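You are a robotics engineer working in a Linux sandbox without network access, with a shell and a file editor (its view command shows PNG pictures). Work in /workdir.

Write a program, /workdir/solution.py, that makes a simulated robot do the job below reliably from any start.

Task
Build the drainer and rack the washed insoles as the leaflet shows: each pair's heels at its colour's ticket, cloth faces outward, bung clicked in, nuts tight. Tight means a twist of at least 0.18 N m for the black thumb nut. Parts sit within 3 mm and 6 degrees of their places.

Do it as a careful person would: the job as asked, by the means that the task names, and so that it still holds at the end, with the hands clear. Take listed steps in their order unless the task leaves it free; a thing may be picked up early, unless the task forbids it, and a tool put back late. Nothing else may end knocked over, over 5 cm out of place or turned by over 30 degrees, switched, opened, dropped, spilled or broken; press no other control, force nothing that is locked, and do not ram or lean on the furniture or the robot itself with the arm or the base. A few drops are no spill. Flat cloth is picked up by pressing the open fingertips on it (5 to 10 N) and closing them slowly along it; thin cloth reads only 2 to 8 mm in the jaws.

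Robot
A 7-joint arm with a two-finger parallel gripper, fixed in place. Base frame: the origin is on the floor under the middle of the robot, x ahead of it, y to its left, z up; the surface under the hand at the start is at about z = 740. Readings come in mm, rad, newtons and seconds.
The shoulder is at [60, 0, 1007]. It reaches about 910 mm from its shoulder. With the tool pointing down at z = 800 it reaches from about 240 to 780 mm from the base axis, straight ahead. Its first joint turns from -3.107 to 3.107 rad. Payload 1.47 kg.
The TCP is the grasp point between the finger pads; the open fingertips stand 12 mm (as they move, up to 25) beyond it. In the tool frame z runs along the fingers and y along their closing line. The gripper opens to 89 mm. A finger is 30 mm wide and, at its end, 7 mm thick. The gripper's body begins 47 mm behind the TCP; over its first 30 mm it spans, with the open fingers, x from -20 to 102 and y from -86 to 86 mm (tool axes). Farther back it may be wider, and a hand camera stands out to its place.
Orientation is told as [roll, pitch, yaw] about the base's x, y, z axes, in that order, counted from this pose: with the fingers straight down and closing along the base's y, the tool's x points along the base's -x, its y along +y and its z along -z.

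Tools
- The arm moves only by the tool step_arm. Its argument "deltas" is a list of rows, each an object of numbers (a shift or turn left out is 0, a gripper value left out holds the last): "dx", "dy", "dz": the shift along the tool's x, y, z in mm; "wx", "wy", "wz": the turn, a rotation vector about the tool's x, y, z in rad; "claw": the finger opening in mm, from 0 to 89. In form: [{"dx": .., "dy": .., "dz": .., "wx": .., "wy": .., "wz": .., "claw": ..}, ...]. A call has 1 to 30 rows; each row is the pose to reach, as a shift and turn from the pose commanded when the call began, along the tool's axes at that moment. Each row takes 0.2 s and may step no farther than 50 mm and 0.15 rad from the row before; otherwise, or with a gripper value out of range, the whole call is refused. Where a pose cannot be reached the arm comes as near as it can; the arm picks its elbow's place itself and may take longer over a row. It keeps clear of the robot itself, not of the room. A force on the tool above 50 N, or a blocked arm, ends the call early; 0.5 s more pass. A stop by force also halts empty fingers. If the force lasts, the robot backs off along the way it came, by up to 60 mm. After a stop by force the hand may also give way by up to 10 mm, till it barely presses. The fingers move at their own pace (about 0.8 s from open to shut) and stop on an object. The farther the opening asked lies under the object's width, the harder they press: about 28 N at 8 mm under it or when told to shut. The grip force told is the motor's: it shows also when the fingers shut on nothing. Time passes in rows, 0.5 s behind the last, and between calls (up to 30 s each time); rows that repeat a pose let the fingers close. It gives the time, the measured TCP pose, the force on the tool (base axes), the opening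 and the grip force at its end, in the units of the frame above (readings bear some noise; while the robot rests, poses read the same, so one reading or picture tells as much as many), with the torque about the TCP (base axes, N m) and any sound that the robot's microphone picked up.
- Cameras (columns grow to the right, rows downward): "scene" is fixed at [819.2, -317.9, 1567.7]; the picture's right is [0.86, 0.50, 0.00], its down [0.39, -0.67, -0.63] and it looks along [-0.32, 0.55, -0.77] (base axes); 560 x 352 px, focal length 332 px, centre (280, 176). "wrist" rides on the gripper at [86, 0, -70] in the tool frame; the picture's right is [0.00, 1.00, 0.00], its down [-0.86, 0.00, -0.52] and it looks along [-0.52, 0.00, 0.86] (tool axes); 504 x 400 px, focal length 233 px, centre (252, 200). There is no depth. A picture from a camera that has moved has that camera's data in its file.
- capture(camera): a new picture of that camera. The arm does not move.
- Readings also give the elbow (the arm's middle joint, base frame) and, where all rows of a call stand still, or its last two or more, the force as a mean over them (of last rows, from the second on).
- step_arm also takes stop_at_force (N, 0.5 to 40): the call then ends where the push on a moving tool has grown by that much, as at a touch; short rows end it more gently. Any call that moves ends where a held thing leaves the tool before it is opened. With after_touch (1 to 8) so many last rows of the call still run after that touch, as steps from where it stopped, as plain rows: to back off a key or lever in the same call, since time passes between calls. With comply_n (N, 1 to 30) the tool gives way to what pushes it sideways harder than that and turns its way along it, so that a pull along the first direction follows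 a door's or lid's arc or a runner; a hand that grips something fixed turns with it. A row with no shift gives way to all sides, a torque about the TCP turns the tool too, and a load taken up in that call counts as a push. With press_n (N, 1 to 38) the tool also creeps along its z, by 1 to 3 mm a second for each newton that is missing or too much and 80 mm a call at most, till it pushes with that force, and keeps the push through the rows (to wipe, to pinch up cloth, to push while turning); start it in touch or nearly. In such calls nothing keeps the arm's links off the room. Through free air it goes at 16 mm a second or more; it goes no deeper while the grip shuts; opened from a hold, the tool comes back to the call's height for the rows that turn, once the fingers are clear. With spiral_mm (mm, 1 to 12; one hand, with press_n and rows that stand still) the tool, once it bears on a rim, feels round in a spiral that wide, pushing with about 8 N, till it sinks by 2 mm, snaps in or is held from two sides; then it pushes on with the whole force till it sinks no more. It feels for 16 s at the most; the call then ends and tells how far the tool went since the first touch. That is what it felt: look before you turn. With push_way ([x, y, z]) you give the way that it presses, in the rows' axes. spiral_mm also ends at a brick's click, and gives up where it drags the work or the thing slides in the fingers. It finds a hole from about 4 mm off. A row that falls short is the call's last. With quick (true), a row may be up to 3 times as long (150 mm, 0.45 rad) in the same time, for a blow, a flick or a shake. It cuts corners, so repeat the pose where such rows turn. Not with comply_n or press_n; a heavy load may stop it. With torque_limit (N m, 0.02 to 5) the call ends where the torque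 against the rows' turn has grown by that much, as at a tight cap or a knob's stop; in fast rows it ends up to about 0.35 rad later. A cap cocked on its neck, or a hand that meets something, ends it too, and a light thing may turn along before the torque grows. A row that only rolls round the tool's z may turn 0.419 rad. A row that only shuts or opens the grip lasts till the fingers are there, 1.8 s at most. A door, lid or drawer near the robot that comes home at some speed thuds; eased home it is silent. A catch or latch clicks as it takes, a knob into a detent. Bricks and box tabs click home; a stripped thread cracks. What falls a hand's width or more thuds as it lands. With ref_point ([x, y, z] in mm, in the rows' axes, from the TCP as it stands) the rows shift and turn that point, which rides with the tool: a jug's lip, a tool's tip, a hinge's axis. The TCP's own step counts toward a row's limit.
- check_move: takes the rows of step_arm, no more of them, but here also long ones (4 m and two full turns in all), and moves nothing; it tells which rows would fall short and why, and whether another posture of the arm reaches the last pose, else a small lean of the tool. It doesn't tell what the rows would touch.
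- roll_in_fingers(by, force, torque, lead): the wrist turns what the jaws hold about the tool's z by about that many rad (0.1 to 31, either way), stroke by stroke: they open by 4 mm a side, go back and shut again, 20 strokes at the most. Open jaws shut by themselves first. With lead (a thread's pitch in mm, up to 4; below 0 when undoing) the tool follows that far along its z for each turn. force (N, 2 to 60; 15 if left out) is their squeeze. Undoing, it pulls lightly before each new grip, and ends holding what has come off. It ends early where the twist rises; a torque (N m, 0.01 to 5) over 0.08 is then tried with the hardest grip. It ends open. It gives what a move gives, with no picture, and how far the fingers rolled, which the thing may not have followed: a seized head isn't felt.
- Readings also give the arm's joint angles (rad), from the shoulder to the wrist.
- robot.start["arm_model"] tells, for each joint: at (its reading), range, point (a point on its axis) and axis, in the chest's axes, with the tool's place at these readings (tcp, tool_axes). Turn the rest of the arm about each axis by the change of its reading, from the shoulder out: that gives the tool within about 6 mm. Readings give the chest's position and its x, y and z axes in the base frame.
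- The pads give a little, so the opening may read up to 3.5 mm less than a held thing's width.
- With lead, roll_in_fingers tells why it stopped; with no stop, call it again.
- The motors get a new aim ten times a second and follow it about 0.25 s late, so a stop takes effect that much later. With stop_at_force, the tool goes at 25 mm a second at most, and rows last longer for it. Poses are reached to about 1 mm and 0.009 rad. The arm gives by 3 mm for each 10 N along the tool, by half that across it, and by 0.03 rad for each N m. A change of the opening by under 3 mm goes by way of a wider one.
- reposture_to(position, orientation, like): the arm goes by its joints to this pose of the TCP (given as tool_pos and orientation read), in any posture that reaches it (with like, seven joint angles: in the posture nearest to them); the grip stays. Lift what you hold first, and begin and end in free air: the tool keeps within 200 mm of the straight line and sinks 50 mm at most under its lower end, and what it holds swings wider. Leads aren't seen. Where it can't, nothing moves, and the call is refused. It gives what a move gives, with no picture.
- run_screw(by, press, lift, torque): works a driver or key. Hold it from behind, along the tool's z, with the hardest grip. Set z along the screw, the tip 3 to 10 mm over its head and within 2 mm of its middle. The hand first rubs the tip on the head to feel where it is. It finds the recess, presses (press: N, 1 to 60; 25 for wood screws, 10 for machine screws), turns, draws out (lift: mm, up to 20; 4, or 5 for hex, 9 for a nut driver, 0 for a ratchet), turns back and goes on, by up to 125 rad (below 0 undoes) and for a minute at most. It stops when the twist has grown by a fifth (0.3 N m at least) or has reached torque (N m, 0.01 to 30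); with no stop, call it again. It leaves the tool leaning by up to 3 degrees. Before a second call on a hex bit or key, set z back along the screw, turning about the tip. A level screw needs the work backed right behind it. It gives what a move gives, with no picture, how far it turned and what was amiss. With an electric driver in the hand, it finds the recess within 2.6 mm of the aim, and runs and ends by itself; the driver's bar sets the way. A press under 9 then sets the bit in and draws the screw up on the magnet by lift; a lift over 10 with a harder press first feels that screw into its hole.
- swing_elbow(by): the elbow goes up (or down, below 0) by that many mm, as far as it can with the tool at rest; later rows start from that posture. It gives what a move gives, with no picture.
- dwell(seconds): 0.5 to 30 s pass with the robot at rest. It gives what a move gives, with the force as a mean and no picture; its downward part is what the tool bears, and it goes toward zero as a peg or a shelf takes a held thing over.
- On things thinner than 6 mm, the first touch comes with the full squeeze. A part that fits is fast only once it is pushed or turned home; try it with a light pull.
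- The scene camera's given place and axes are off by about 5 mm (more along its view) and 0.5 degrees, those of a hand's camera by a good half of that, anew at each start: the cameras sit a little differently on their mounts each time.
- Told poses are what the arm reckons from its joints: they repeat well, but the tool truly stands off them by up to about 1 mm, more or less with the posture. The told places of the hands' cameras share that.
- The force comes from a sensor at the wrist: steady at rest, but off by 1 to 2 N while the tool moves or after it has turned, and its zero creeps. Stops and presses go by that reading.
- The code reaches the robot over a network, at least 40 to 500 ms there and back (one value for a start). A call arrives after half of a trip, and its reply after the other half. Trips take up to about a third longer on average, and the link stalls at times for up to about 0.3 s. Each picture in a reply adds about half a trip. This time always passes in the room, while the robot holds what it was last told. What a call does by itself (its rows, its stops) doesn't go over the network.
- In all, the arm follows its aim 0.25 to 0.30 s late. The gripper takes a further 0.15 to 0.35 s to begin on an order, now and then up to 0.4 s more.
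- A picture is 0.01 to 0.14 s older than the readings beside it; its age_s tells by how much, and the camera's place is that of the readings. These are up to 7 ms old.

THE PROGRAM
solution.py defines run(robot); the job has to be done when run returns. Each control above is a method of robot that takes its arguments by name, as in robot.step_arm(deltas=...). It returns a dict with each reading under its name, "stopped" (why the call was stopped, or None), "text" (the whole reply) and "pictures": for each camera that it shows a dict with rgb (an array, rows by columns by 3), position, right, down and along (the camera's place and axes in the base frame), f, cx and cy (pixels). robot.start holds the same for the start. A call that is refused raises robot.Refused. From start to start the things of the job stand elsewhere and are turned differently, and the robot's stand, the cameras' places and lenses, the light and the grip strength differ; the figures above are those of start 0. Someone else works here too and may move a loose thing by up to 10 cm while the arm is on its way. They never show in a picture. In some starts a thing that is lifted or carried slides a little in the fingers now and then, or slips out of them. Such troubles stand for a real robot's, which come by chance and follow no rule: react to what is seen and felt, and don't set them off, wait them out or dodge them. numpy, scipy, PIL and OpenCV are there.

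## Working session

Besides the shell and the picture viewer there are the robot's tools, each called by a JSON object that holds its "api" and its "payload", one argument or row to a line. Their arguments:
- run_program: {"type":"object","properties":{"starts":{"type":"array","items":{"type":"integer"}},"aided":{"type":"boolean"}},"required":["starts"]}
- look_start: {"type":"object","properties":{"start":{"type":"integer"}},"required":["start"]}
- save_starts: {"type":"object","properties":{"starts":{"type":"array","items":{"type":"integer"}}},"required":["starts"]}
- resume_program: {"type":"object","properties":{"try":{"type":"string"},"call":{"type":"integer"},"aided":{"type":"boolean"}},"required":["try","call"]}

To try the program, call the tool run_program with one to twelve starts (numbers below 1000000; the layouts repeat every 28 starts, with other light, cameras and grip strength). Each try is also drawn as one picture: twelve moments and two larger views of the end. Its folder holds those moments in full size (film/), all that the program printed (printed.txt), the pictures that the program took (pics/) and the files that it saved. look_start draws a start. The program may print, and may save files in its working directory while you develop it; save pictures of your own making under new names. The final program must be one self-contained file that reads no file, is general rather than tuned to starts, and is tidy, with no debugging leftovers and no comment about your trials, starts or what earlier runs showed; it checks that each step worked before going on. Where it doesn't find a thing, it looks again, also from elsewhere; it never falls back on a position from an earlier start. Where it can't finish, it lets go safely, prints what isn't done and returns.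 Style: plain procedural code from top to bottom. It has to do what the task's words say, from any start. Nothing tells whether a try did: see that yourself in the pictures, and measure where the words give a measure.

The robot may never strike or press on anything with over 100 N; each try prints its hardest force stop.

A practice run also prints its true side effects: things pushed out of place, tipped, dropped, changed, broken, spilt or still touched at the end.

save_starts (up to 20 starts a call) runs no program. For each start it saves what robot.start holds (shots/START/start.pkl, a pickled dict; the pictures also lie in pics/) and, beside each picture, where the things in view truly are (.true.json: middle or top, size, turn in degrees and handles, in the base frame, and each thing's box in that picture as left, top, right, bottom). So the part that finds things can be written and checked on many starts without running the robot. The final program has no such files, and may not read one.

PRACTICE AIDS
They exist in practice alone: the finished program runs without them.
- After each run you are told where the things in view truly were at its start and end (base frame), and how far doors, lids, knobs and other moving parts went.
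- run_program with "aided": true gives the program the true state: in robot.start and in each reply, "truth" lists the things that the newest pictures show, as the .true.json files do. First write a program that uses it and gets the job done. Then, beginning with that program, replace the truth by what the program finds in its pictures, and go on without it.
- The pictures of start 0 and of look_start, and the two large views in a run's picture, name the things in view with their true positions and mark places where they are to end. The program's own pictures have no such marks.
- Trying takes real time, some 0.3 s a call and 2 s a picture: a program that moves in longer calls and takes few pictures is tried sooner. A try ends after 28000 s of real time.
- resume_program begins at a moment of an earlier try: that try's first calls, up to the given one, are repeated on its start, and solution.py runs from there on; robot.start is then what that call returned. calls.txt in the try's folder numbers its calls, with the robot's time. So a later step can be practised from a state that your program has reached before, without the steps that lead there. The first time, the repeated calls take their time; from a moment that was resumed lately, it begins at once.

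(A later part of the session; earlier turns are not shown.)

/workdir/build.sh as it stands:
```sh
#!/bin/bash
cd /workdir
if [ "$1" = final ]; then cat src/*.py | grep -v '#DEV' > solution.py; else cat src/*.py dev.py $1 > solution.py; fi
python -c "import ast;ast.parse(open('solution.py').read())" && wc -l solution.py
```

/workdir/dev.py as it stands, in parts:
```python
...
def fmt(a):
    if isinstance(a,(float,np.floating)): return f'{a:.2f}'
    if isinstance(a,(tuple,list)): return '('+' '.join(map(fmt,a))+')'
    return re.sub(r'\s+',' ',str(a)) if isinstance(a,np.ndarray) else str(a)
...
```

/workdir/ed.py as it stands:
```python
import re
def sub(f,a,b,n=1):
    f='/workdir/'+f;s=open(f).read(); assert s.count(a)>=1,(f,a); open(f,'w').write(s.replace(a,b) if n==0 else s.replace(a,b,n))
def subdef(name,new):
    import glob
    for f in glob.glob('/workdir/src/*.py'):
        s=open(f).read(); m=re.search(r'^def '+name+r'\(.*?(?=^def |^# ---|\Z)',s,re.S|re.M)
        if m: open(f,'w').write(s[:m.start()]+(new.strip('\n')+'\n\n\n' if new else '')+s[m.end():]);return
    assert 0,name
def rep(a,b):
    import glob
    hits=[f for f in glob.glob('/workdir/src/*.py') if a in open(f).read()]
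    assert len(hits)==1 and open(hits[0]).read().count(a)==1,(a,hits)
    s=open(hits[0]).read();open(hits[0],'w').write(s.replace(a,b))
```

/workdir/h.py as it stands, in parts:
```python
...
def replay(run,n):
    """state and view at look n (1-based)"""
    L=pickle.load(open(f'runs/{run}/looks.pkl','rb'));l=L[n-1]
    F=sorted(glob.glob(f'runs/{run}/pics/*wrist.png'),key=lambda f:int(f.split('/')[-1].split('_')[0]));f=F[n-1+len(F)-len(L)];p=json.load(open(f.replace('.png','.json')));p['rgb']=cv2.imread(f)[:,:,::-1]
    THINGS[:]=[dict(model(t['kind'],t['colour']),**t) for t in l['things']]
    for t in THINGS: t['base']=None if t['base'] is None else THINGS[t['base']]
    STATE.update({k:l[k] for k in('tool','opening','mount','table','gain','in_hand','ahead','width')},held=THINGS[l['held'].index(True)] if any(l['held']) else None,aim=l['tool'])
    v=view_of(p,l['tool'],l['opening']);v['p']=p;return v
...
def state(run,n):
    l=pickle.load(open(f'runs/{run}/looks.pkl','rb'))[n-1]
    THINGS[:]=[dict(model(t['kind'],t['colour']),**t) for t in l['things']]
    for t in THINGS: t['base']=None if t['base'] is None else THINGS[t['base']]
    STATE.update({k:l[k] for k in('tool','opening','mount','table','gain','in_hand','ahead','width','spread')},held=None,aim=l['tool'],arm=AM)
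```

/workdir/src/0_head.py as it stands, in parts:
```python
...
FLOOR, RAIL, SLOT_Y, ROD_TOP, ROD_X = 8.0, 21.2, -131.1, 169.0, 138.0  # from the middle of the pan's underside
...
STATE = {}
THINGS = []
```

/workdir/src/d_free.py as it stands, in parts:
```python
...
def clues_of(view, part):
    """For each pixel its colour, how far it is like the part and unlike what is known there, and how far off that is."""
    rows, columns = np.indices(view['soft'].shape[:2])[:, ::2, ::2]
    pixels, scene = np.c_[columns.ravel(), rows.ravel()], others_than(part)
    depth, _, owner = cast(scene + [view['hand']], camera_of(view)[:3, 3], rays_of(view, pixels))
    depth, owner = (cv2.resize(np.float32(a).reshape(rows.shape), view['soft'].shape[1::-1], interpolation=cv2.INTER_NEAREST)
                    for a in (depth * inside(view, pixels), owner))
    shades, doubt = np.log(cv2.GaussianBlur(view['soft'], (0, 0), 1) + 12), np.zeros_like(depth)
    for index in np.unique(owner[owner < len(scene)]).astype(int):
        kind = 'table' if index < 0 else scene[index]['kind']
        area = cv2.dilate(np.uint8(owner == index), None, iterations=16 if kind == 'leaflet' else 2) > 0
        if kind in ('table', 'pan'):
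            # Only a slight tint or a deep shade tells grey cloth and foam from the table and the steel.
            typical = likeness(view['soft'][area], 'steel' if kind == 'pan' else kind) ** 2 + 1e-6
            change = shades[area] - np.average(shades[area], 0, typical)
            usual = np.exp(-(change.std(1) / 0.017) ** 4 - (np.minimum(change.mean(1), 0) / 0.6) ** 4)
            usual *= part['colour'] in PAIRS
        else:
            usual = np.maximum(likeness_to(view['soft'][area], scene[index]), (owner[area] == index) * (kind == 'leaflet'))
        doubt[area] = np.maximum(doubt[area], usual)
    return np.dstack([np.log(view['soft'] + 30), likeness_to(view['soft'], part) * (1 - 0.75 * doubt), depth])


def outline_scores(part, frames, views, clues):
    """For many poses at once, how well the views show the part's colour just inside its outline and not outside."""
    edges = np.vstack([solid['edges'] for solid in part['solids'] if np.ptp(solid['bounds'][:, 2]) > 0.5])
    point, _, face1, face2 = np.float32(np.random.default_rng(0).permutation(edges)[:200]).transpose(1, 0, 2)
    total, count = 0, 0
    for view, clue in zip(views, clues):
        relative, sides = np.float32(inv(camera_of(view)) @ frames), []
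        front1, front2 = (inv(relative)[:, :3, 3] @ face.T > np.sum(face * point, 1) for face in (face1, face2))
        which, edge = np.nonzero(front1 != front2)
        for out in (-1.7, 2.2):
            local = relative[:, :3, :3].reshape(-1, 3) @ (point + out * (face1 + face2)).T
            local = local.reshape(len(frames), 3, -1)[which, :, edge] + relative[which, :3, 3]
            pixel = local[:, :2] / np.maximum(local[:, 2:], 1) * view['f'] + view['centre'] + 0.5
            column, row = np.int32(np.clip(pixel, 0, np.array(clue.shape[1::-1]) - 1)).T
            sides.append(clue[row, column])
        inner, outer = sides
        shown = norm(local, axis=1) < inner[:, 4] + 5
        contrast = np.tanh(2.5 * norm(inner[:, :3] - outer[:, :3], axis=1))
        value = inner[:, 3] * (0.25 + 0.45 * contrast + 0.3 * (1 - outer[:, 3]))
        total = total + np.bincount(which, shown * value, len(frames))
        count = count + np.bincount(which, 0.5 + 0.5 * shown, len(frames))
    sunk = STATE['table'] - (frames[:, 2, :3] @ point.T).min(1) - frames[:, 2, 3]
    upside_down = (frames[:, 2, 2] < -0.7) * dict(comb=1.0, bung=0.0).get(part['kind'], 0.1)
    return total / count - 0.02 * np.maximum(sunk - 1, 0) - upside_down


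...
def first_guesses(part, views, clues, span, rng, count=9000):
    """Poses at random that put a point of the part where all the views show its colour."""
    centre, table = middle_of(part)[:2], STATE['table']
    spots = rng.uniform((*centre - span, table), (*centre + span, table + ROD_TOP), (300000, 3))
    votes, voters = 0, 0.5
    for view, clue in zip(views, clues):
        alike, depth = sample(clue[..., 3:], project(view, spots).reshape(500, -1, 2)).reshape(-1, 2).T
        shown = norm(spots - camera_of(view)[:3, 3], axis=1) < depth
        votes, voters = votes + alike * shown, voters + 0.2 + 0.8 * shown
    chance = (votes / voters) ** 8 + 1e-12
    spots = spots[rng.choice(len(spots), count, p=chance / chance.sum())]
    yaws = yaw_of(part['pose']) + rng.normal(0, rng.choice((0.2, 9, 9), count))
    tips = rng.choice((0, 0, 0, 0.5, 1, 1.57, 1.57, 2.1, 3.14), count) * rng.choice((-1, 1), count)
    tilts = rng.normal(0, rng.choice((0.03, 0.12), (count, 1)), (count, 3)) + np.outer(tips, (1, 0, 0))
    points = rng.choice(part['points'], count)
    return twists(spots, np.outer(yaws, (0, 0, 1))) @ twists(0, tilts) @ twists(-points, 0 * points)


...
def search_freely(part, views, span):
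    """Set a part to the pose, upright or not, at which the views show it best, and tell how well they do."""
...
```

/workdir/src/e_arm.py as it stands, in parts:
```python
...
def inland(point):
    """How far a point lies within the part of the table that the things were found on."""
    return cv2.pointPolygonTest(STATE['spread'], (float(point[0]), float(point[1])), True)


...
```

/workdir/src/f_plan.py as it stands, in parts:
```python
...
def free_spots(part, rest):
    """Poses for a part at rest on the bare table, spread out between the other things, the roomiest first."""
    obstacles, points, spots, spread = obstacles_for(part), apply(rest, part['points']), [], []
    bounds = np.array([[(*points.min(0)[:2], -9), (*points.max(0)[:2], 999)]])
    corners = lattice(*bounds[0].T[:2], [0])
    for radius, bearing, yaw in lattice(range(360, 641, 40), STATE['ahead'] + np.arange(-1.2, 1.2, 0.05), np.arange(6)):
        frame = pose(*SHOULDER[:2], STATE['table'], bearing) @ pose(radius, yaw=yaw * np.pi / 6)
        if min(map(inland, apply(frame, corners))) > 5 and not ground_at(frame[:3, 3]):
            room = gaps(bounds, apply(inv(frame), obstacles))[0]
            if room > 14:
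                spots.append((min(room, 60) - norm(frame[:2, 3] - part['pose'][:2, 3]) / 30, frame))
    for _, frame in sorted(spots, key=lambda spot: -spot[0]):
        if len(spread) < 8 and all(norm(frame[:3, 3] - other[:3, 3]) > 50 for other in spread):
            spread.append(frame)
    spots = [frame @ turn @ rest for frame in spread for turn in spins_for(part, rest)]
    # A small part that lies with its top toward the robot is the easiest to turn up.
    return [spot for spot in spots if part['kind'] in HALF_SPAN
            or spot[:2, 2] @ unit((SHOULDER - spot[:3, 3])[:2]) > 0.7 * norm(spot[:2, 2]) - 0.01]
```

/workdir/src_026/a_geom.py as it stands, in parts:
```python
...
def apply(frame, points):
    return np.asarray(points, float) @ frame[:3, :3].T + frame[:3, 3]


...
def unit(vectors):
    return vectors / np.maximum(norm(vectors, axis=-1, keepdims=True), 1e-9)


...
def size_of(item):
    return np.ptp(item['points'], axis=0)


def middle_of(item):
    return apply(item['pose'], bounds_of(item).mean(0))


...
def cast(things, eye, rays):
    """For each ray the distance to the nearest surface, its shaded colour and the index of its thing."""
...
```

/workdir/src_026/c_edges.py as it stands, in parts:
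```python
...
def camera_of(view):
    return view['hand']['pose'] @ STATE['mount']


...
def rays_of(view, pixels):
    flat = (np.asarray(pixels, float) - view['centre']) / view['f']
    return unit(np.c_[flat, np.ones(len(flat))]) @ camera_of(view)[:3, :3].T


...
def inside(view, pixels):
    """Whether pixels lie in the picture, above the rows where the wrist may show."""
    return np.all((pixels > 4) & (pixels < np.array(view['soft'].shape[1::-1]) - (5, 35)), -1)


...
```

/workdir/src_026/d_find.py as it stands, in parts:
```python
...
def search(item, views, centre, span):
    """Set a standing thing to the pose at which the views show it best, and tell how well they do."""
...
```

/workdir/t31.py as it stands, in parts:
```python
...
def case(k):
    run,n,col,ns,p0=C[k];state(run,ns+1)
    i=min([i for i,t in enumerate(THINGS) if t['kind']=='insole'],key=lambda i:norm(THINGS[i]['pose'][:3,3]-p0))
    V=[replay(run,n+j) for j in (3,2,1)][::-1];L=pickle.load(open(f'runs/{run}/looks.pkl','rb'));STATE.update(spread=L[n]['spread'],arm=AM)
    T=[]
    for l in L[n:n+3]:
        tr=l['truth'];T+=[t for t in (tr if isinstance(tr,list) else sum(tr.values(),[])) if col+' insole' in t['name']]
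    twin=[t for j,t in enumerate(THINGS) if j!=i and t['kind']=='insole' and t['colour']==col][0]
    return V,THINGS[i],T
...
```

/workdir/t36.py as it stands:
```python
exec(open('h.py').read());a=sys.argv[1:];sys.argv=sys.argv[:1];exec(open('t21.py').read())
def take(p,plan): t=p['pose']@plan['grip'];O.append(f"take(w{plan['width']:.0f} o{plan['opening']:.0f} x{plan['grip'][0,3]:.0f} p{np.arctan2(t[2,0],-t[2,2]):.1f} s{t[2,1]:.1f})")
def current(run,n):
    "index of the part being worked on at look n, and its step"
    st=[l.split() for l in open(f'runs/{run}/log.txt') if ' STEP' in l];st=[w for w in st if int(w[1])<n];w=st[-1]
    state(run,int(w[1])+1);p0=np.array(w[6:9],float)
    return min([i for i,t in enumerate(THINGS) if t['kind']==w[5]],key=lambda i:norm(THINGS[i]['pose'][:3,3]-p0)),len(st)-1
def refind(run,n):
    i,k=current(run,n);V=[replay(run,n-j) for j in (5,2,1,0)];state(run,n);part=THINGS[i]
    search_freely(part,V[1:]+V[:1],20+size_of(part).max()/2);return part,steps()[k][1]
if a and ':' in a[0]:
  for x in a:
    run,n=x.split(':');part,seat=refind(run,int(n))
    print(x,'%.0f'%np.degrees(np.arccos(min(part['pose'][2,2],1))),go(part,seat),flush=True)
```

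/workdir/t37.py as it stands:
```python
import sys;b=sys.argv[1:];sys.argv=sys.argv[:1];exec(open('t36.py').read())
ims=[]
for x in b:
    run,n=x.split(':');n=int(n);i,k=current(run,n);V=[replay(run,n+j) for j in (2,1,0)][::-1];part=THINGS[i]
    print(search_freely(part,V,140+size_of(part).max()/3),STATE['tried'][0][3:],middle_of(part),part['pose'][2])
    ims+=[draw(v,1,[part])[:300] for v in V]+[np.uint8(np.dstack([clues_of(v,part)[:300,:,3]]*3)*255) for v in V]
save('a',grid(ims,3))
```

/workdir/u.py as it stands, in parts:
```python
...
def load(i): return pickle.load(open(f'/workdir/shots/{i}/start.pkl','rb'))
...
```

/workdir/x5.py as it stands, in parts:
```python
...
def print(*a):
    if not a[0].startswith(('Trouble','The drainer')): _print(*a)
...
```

View /workdir/v/a.png

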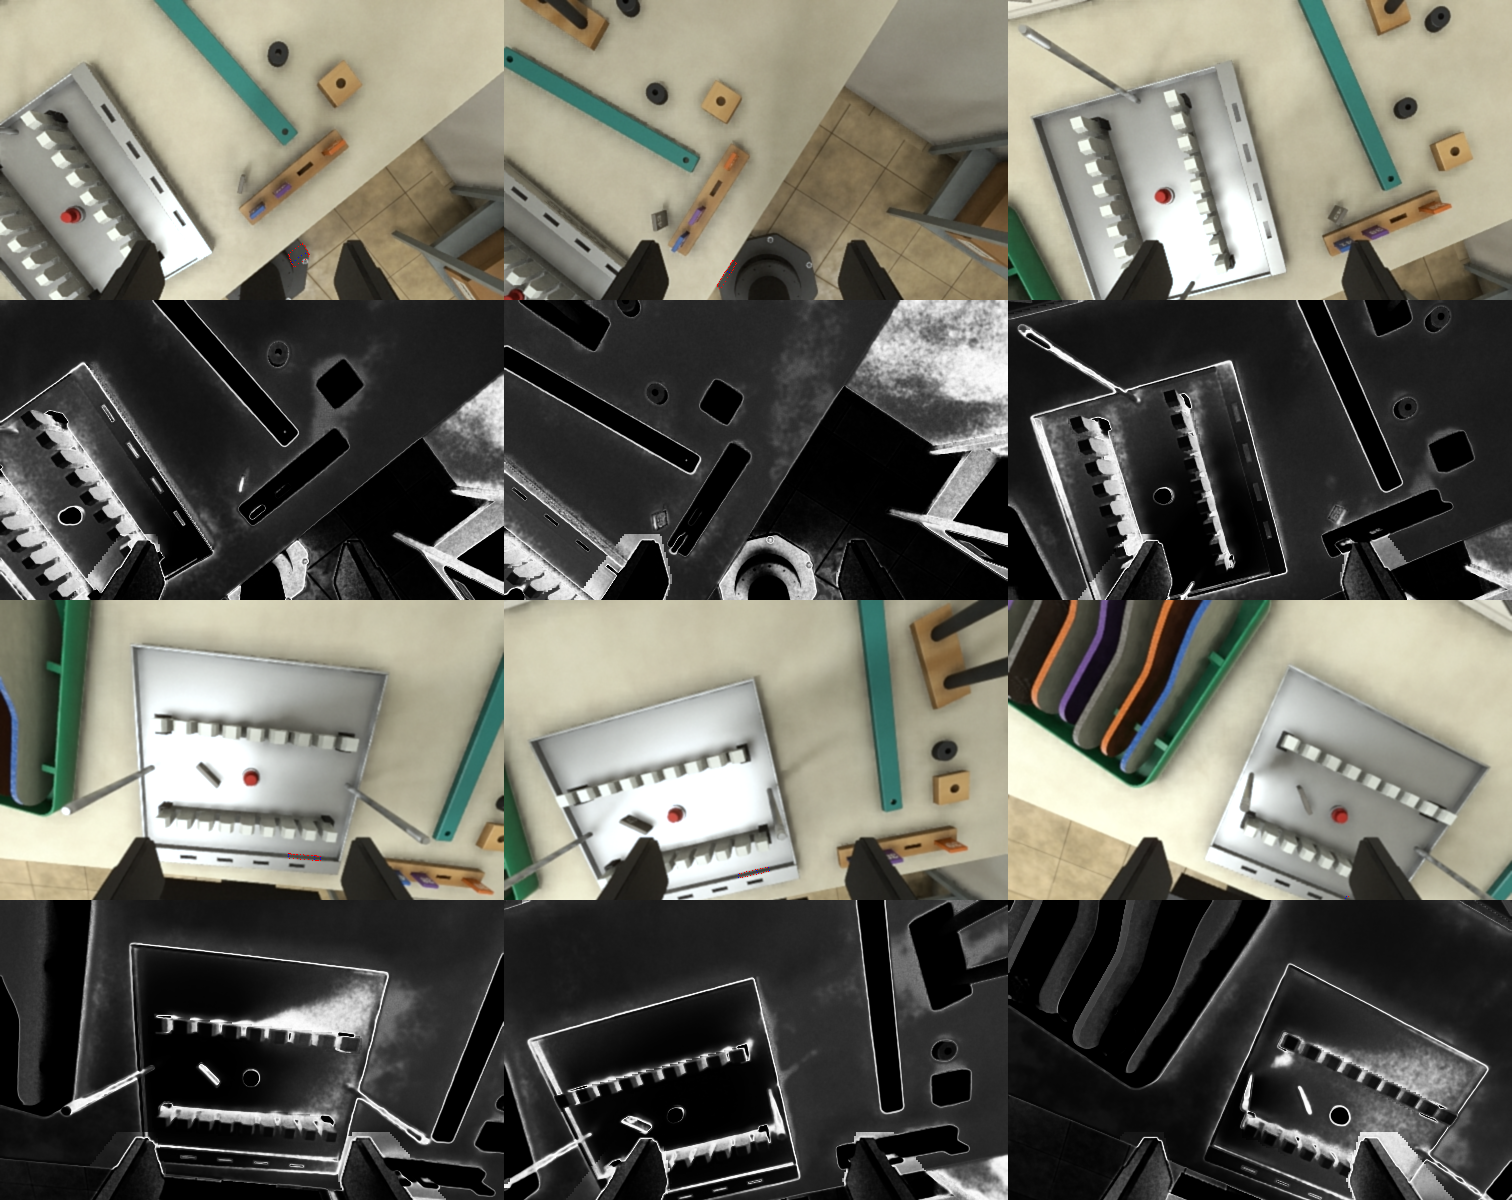

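```bash
cd /workdir && export OMP_NUM_THREADS=1; python - <<'E'
from ed import *
subdef('inland','''def inland(points):
    """How far points lie within the part of the table that the things were found on."""
    corners = STATE['spread'][:, 0]
    inward = unit(np.roll(corners, -1, 0) - corners) @ [[0, 1], [-1, 0]]
    return (points[..., :2] @ inward.T - np.sum(corners * inward, 1)).min(-1)
''')
rep("min(map(inland, apply(frame, corners))) > 5","inland(apply(frame, corners)).min() > 5")
rep('''    return total / count - 0.02 * np.maximum(sunk - 1, 0) - upside_down
''','''    # A ticket seldom comes to rest aslant or on top of something.
    perched = np.clip(-0.03 * (sunk + FLOOR + 2), 0, 0.2) + np.clip(0.99 - abs(frames[:, 2, :3]).max(1), 0, 0.1)
    astray = np.clip(-0.01 * (inland(frames[:, :3, 3]) + 40), 0, 0.2)
    return total / count - 0.02 * np.maximum(sunk - 1, 0) - upside_down - perched * (part['kind'] == 'ticket') - astray
''')
rep('''    spots = rng.uniform((*centre - span, table), (*centre + span, table + ROD_TOP), (300000, 3))
''','''    spots = rng.uniform((*centre - span, table), (*centre + span, table + (60 if ticket else ROD_TOP)), (300000, 3))
''')
rep("    centre, table = middle_of(part)[:2], STATE['table']\n","    centre, table, ticket = middle_of(part)[:2], STATE['table'], part['kind'] == 'ticket'\n")
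rep("    chance = (votes / voters) ** 8 + 1e-12\n","    chance = (votes / voters) ** (4 if ticket else 8) * np.where(inland(spots) > -40, 1, 0.05) + 1e-12\n")
rep('''    tilts = rng.normal(0, rng.choice((0.03, 0.12), (count, 1)), (count, 3)) + np.outer(tips, (1, 0, 0))
''','''    axes = rng.choice([(1, 0, 0), (1, 0, 0), (1 - ticket, ticket, 0)], count)
    tilts = rng.normal(0, rng.choice((0.03, 0.12), (count, 1)), (count, 3)) + tips[:, None] * axes
''')
E
cat > t43.py <<'E'
import sys;b=sys.argv[1:];sys.argv=sys.argv[:1];exec(open('t36.py').read())
# finder on the first wide views after each drop of a kind
jobs=[]
for run in sorted(glob.glob('runs/02[37]_*')):
    for l in open(run+'/log.txt'):
        w=l.split()
        if len(w)>5 and w[3]=='STEP': name=w[4]+' '+w[5]
        if len(w)>4 and w[3]=='DROP' and re.search(b[0],name): jobs.append((run[5:],int(w[1])+1,name))
for run,n,name in jobs[int(b[1])::2]:
    i,k=current(run,n);V=[replay(run,n+j) for j in (2,1,0)][::-1];state(run,n);part=THINGS[i]
    L=pickle.load(open(f'runs/{run}/looks.pkl','rb'));T=[t for j in range(3) for t in (lambda x:x if isinstance(x,list) else sum(x.values(),[]))(L[n-1+j]['truth']) if part['kind'] in t['name'] and (part['colour'] in t['name'] or part['kind']!='ticket')]
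    s=search_freely(part,V,140+size_of(part).max()/3)
    print(run,n,name,fmt(STATE['tried'][0][3:]),min([int(norm(middle_of(part)-t['centre'])) for t in T],default=None),flush=True)
E
(timeout 570 python t43.py 'grey ticket' 0 > a.txt & timeout 570 python t43.py 'grey ticket' 1 > b.txt; wait); cat a.txt b.txt
```

```text
023_start131 155 grey ticket (0.68 0.32 0.95) 0
023_start133 171 grey ticket (0.58 0.47 0.91) 92
023_start135 218 grey ticket (0.78 0.39 1.05) 1
027_start144 69 grey ticket (0.77 0.49 1.15) 1
027_start147 103 grey ticket (0.82 0.50 1.17) 178
027_start149 107 grey ticket (0.81 0.57 1.28) 0
023_start132 248 grey ticket (0.73 0.41 1.08) 0
023_start134 216 grey ticket (0.50 0.45 0.81) 111
023_start136 248 grey ticket (0.49 0.41 0.78) 156
027_start146 178 grey ticket (0.51 0.46 0.91) 0
027_start148 71 grey ticket (0.41 0.44 0.72) 169
027_start150 65 grey ticket (0.40 0.31 0.66) 80
```

```bash
cd /workdir && export OMP_NUM_THREADS=1; python - <<'E'
from ed import *
rep('''    depth, _, owner = cast(scene + [view['hand']], camera_of(view)[:3, 3], rays_of(view, pixels))
    depth, owner = (cv2.resize(np.float32(a).reshape(rows.shape), view['soft'].shape[1::-1], interpolation=cv2.INTER_NEAREST)
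                    for a in (depth * inside(view, pixels), owner))
''','''    depth, colour, owner = cast(scene + [view['hand']], camera_of(view)[:3, 3], rays_of(view, pixels))
    known = np.float32([depth * inside(view, pixels), colour.mean(1) < 160, owner]).reshape(3, *rows.shape)
    depth, dim, owner = (cv2.resize(layer, view['soft'].shape[1::-1], interpolation=cv2.INTER_NEAREST) for layer in known)
''')
rep('''    return np.dstack([np.log(view['soft'] + 30),''','''    if (part['colour'], part['kind']) == ('grey', 'ticket'):
        # It shows as a small dark patch where a light surface is due.
        reach = int(18 * view['f'] / (camera_of(view)[2, 3] - STATE['table']))
        darkness = cv2.morphologyEx(shades[..., 1], cv2.MORPH_BLACKHAT, None, iterations=reach)
        doubt = np.maximum(cv2.dilate(dim, None, iterations=2), np.exp(-(darkness / 0.2) ** 4))
    return np.dstack([np.log(view['soft'] + 30),''')
E
(timeout 570 python t43.py 'grey ticket' 0 > a.txt & timeout 570 python t43.py 'grey ticket' 1 > b.txt; wait); cat a.txt b.txt
```

```text
023_start131 155 grey ticket (0.68 0.38 0.99) 0
023_start133 171 grey ticket (0.59 0.46 0.95) 91
023_start135 218 grey ticket (0.77 0.75 1.29) 0
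027_start144 69 grey ticket (0.77 0.66 1.27) 1
027_start147 103 grey ticket (0.71 0.62 1.19) 1
027_start149 107 grey ticket (0.81 0.72 1.39) 0
023_start132 248 grey ticket (0.73 0.57 1.20) 0
023_start134 216 grey ticket (0.50 0.56 0.90) 83
023_start136 248 grey ticket (0.76 0.46 1.15) 0
027_start146 178 grey ticket (0.45 0.36 0.78) 0
027_start148 71 grey ticket (0.71 0.33 1.01) 0
027_start150 65 grey ticket (0.54 0.42 0.91) 0
```

```bash
cd /workdir && export OMP_NUM_THREADS=1; (timeout 570 python t43.py '[e] ticket' 0 > a.txt & timeout 300 python t37.py 023_start133:171 023_start134:216; wait); awk '{printf "%s:%s %s %s %s; ", $1,$2,$3,$7,$8}' a.txt
```

```text
0.9468349575375107 (np.float64(0.5874680795914784), np.float64(0.4562383970657604), np.float64(0.9468349575375107)) [ 438.56 -236.67  761.48] [ -0.12   0.     0.99 741.63]
0.8965868884153548 (np.float64(0.5023940860060239), np.float64(0.5631325748704729), np.float64(0.8965868884153548)) [590.89  18.72 762.2 ] [ -0.09   0.1    0.99 742.39]
023_start131:234 blue 1.03) 0; 023_start131:392 purple 1.39) 0; 023_start132:406 orange 0.97) 0; 023_start133:250 blue 1.00) 1; 023_start133:384 purple 0.87) 0; 023_start134:249 orange 0.72) 2; 023_start135:226 blue 1.15) 0; 023_start135:283 purple 0.76) 0; 023_start136:288 purple 1.03) 0; 027_start146:189 blue 1.04) 0; 027_start147:150 orange 1.22) 0; 027_start148:97 blue 1.37) 0; 027_start148:125 purple 1.03) 0; 027_start150:99 orange 0.95) 0; 027_start151:126 blue 1.18) 0; 027_start151:154 purple 0.94) 1; 
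```

View /workdir/v/a.png

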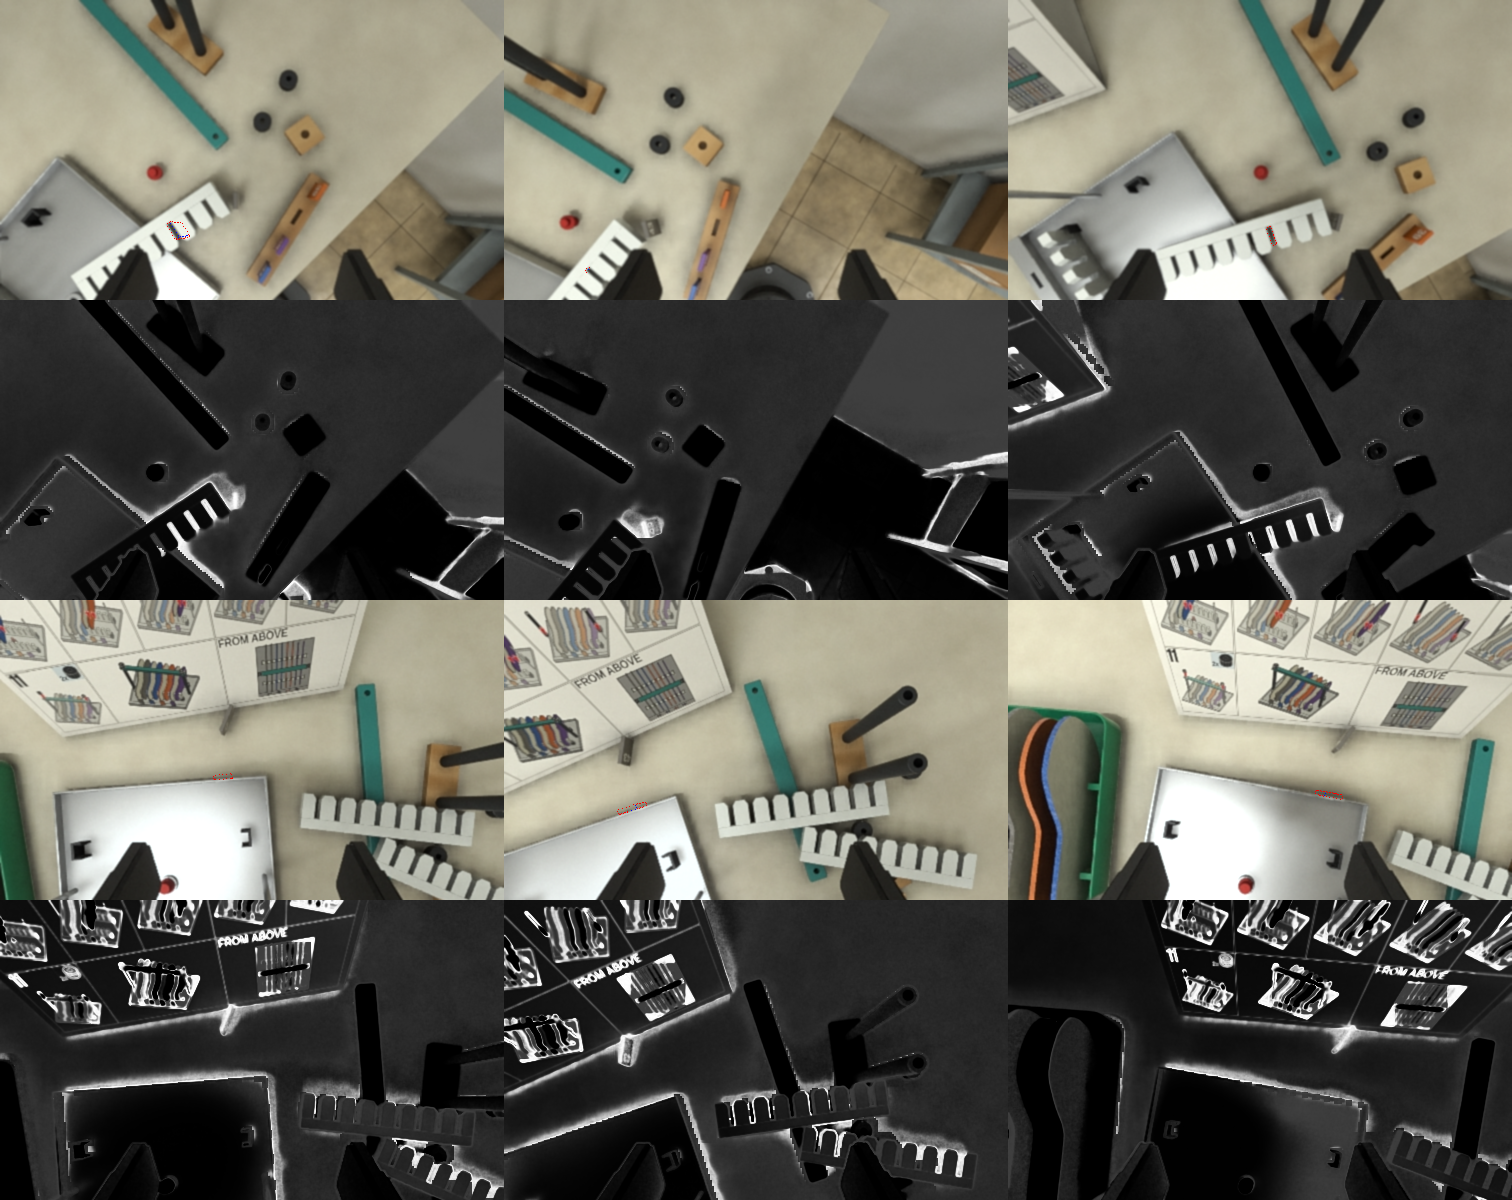

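```bash
cd /workdir && python - <<'E'
from ed import *
rep('''    known = np.float32([depth * inside(view, pixels), colour.mean(1) < 160, owner]).reshape(3, *rows.shape)
''','''    dim = (colour.mean(1) < 160) | (owner == [item['kind'] for item in scene].index('leaflet'))
    known = np.float32([depth * inside(view, pixels), dim, owner]).reshape(3, *rows.shape)
''')
E
./build.sh
```

```text
1946 solution.py
```

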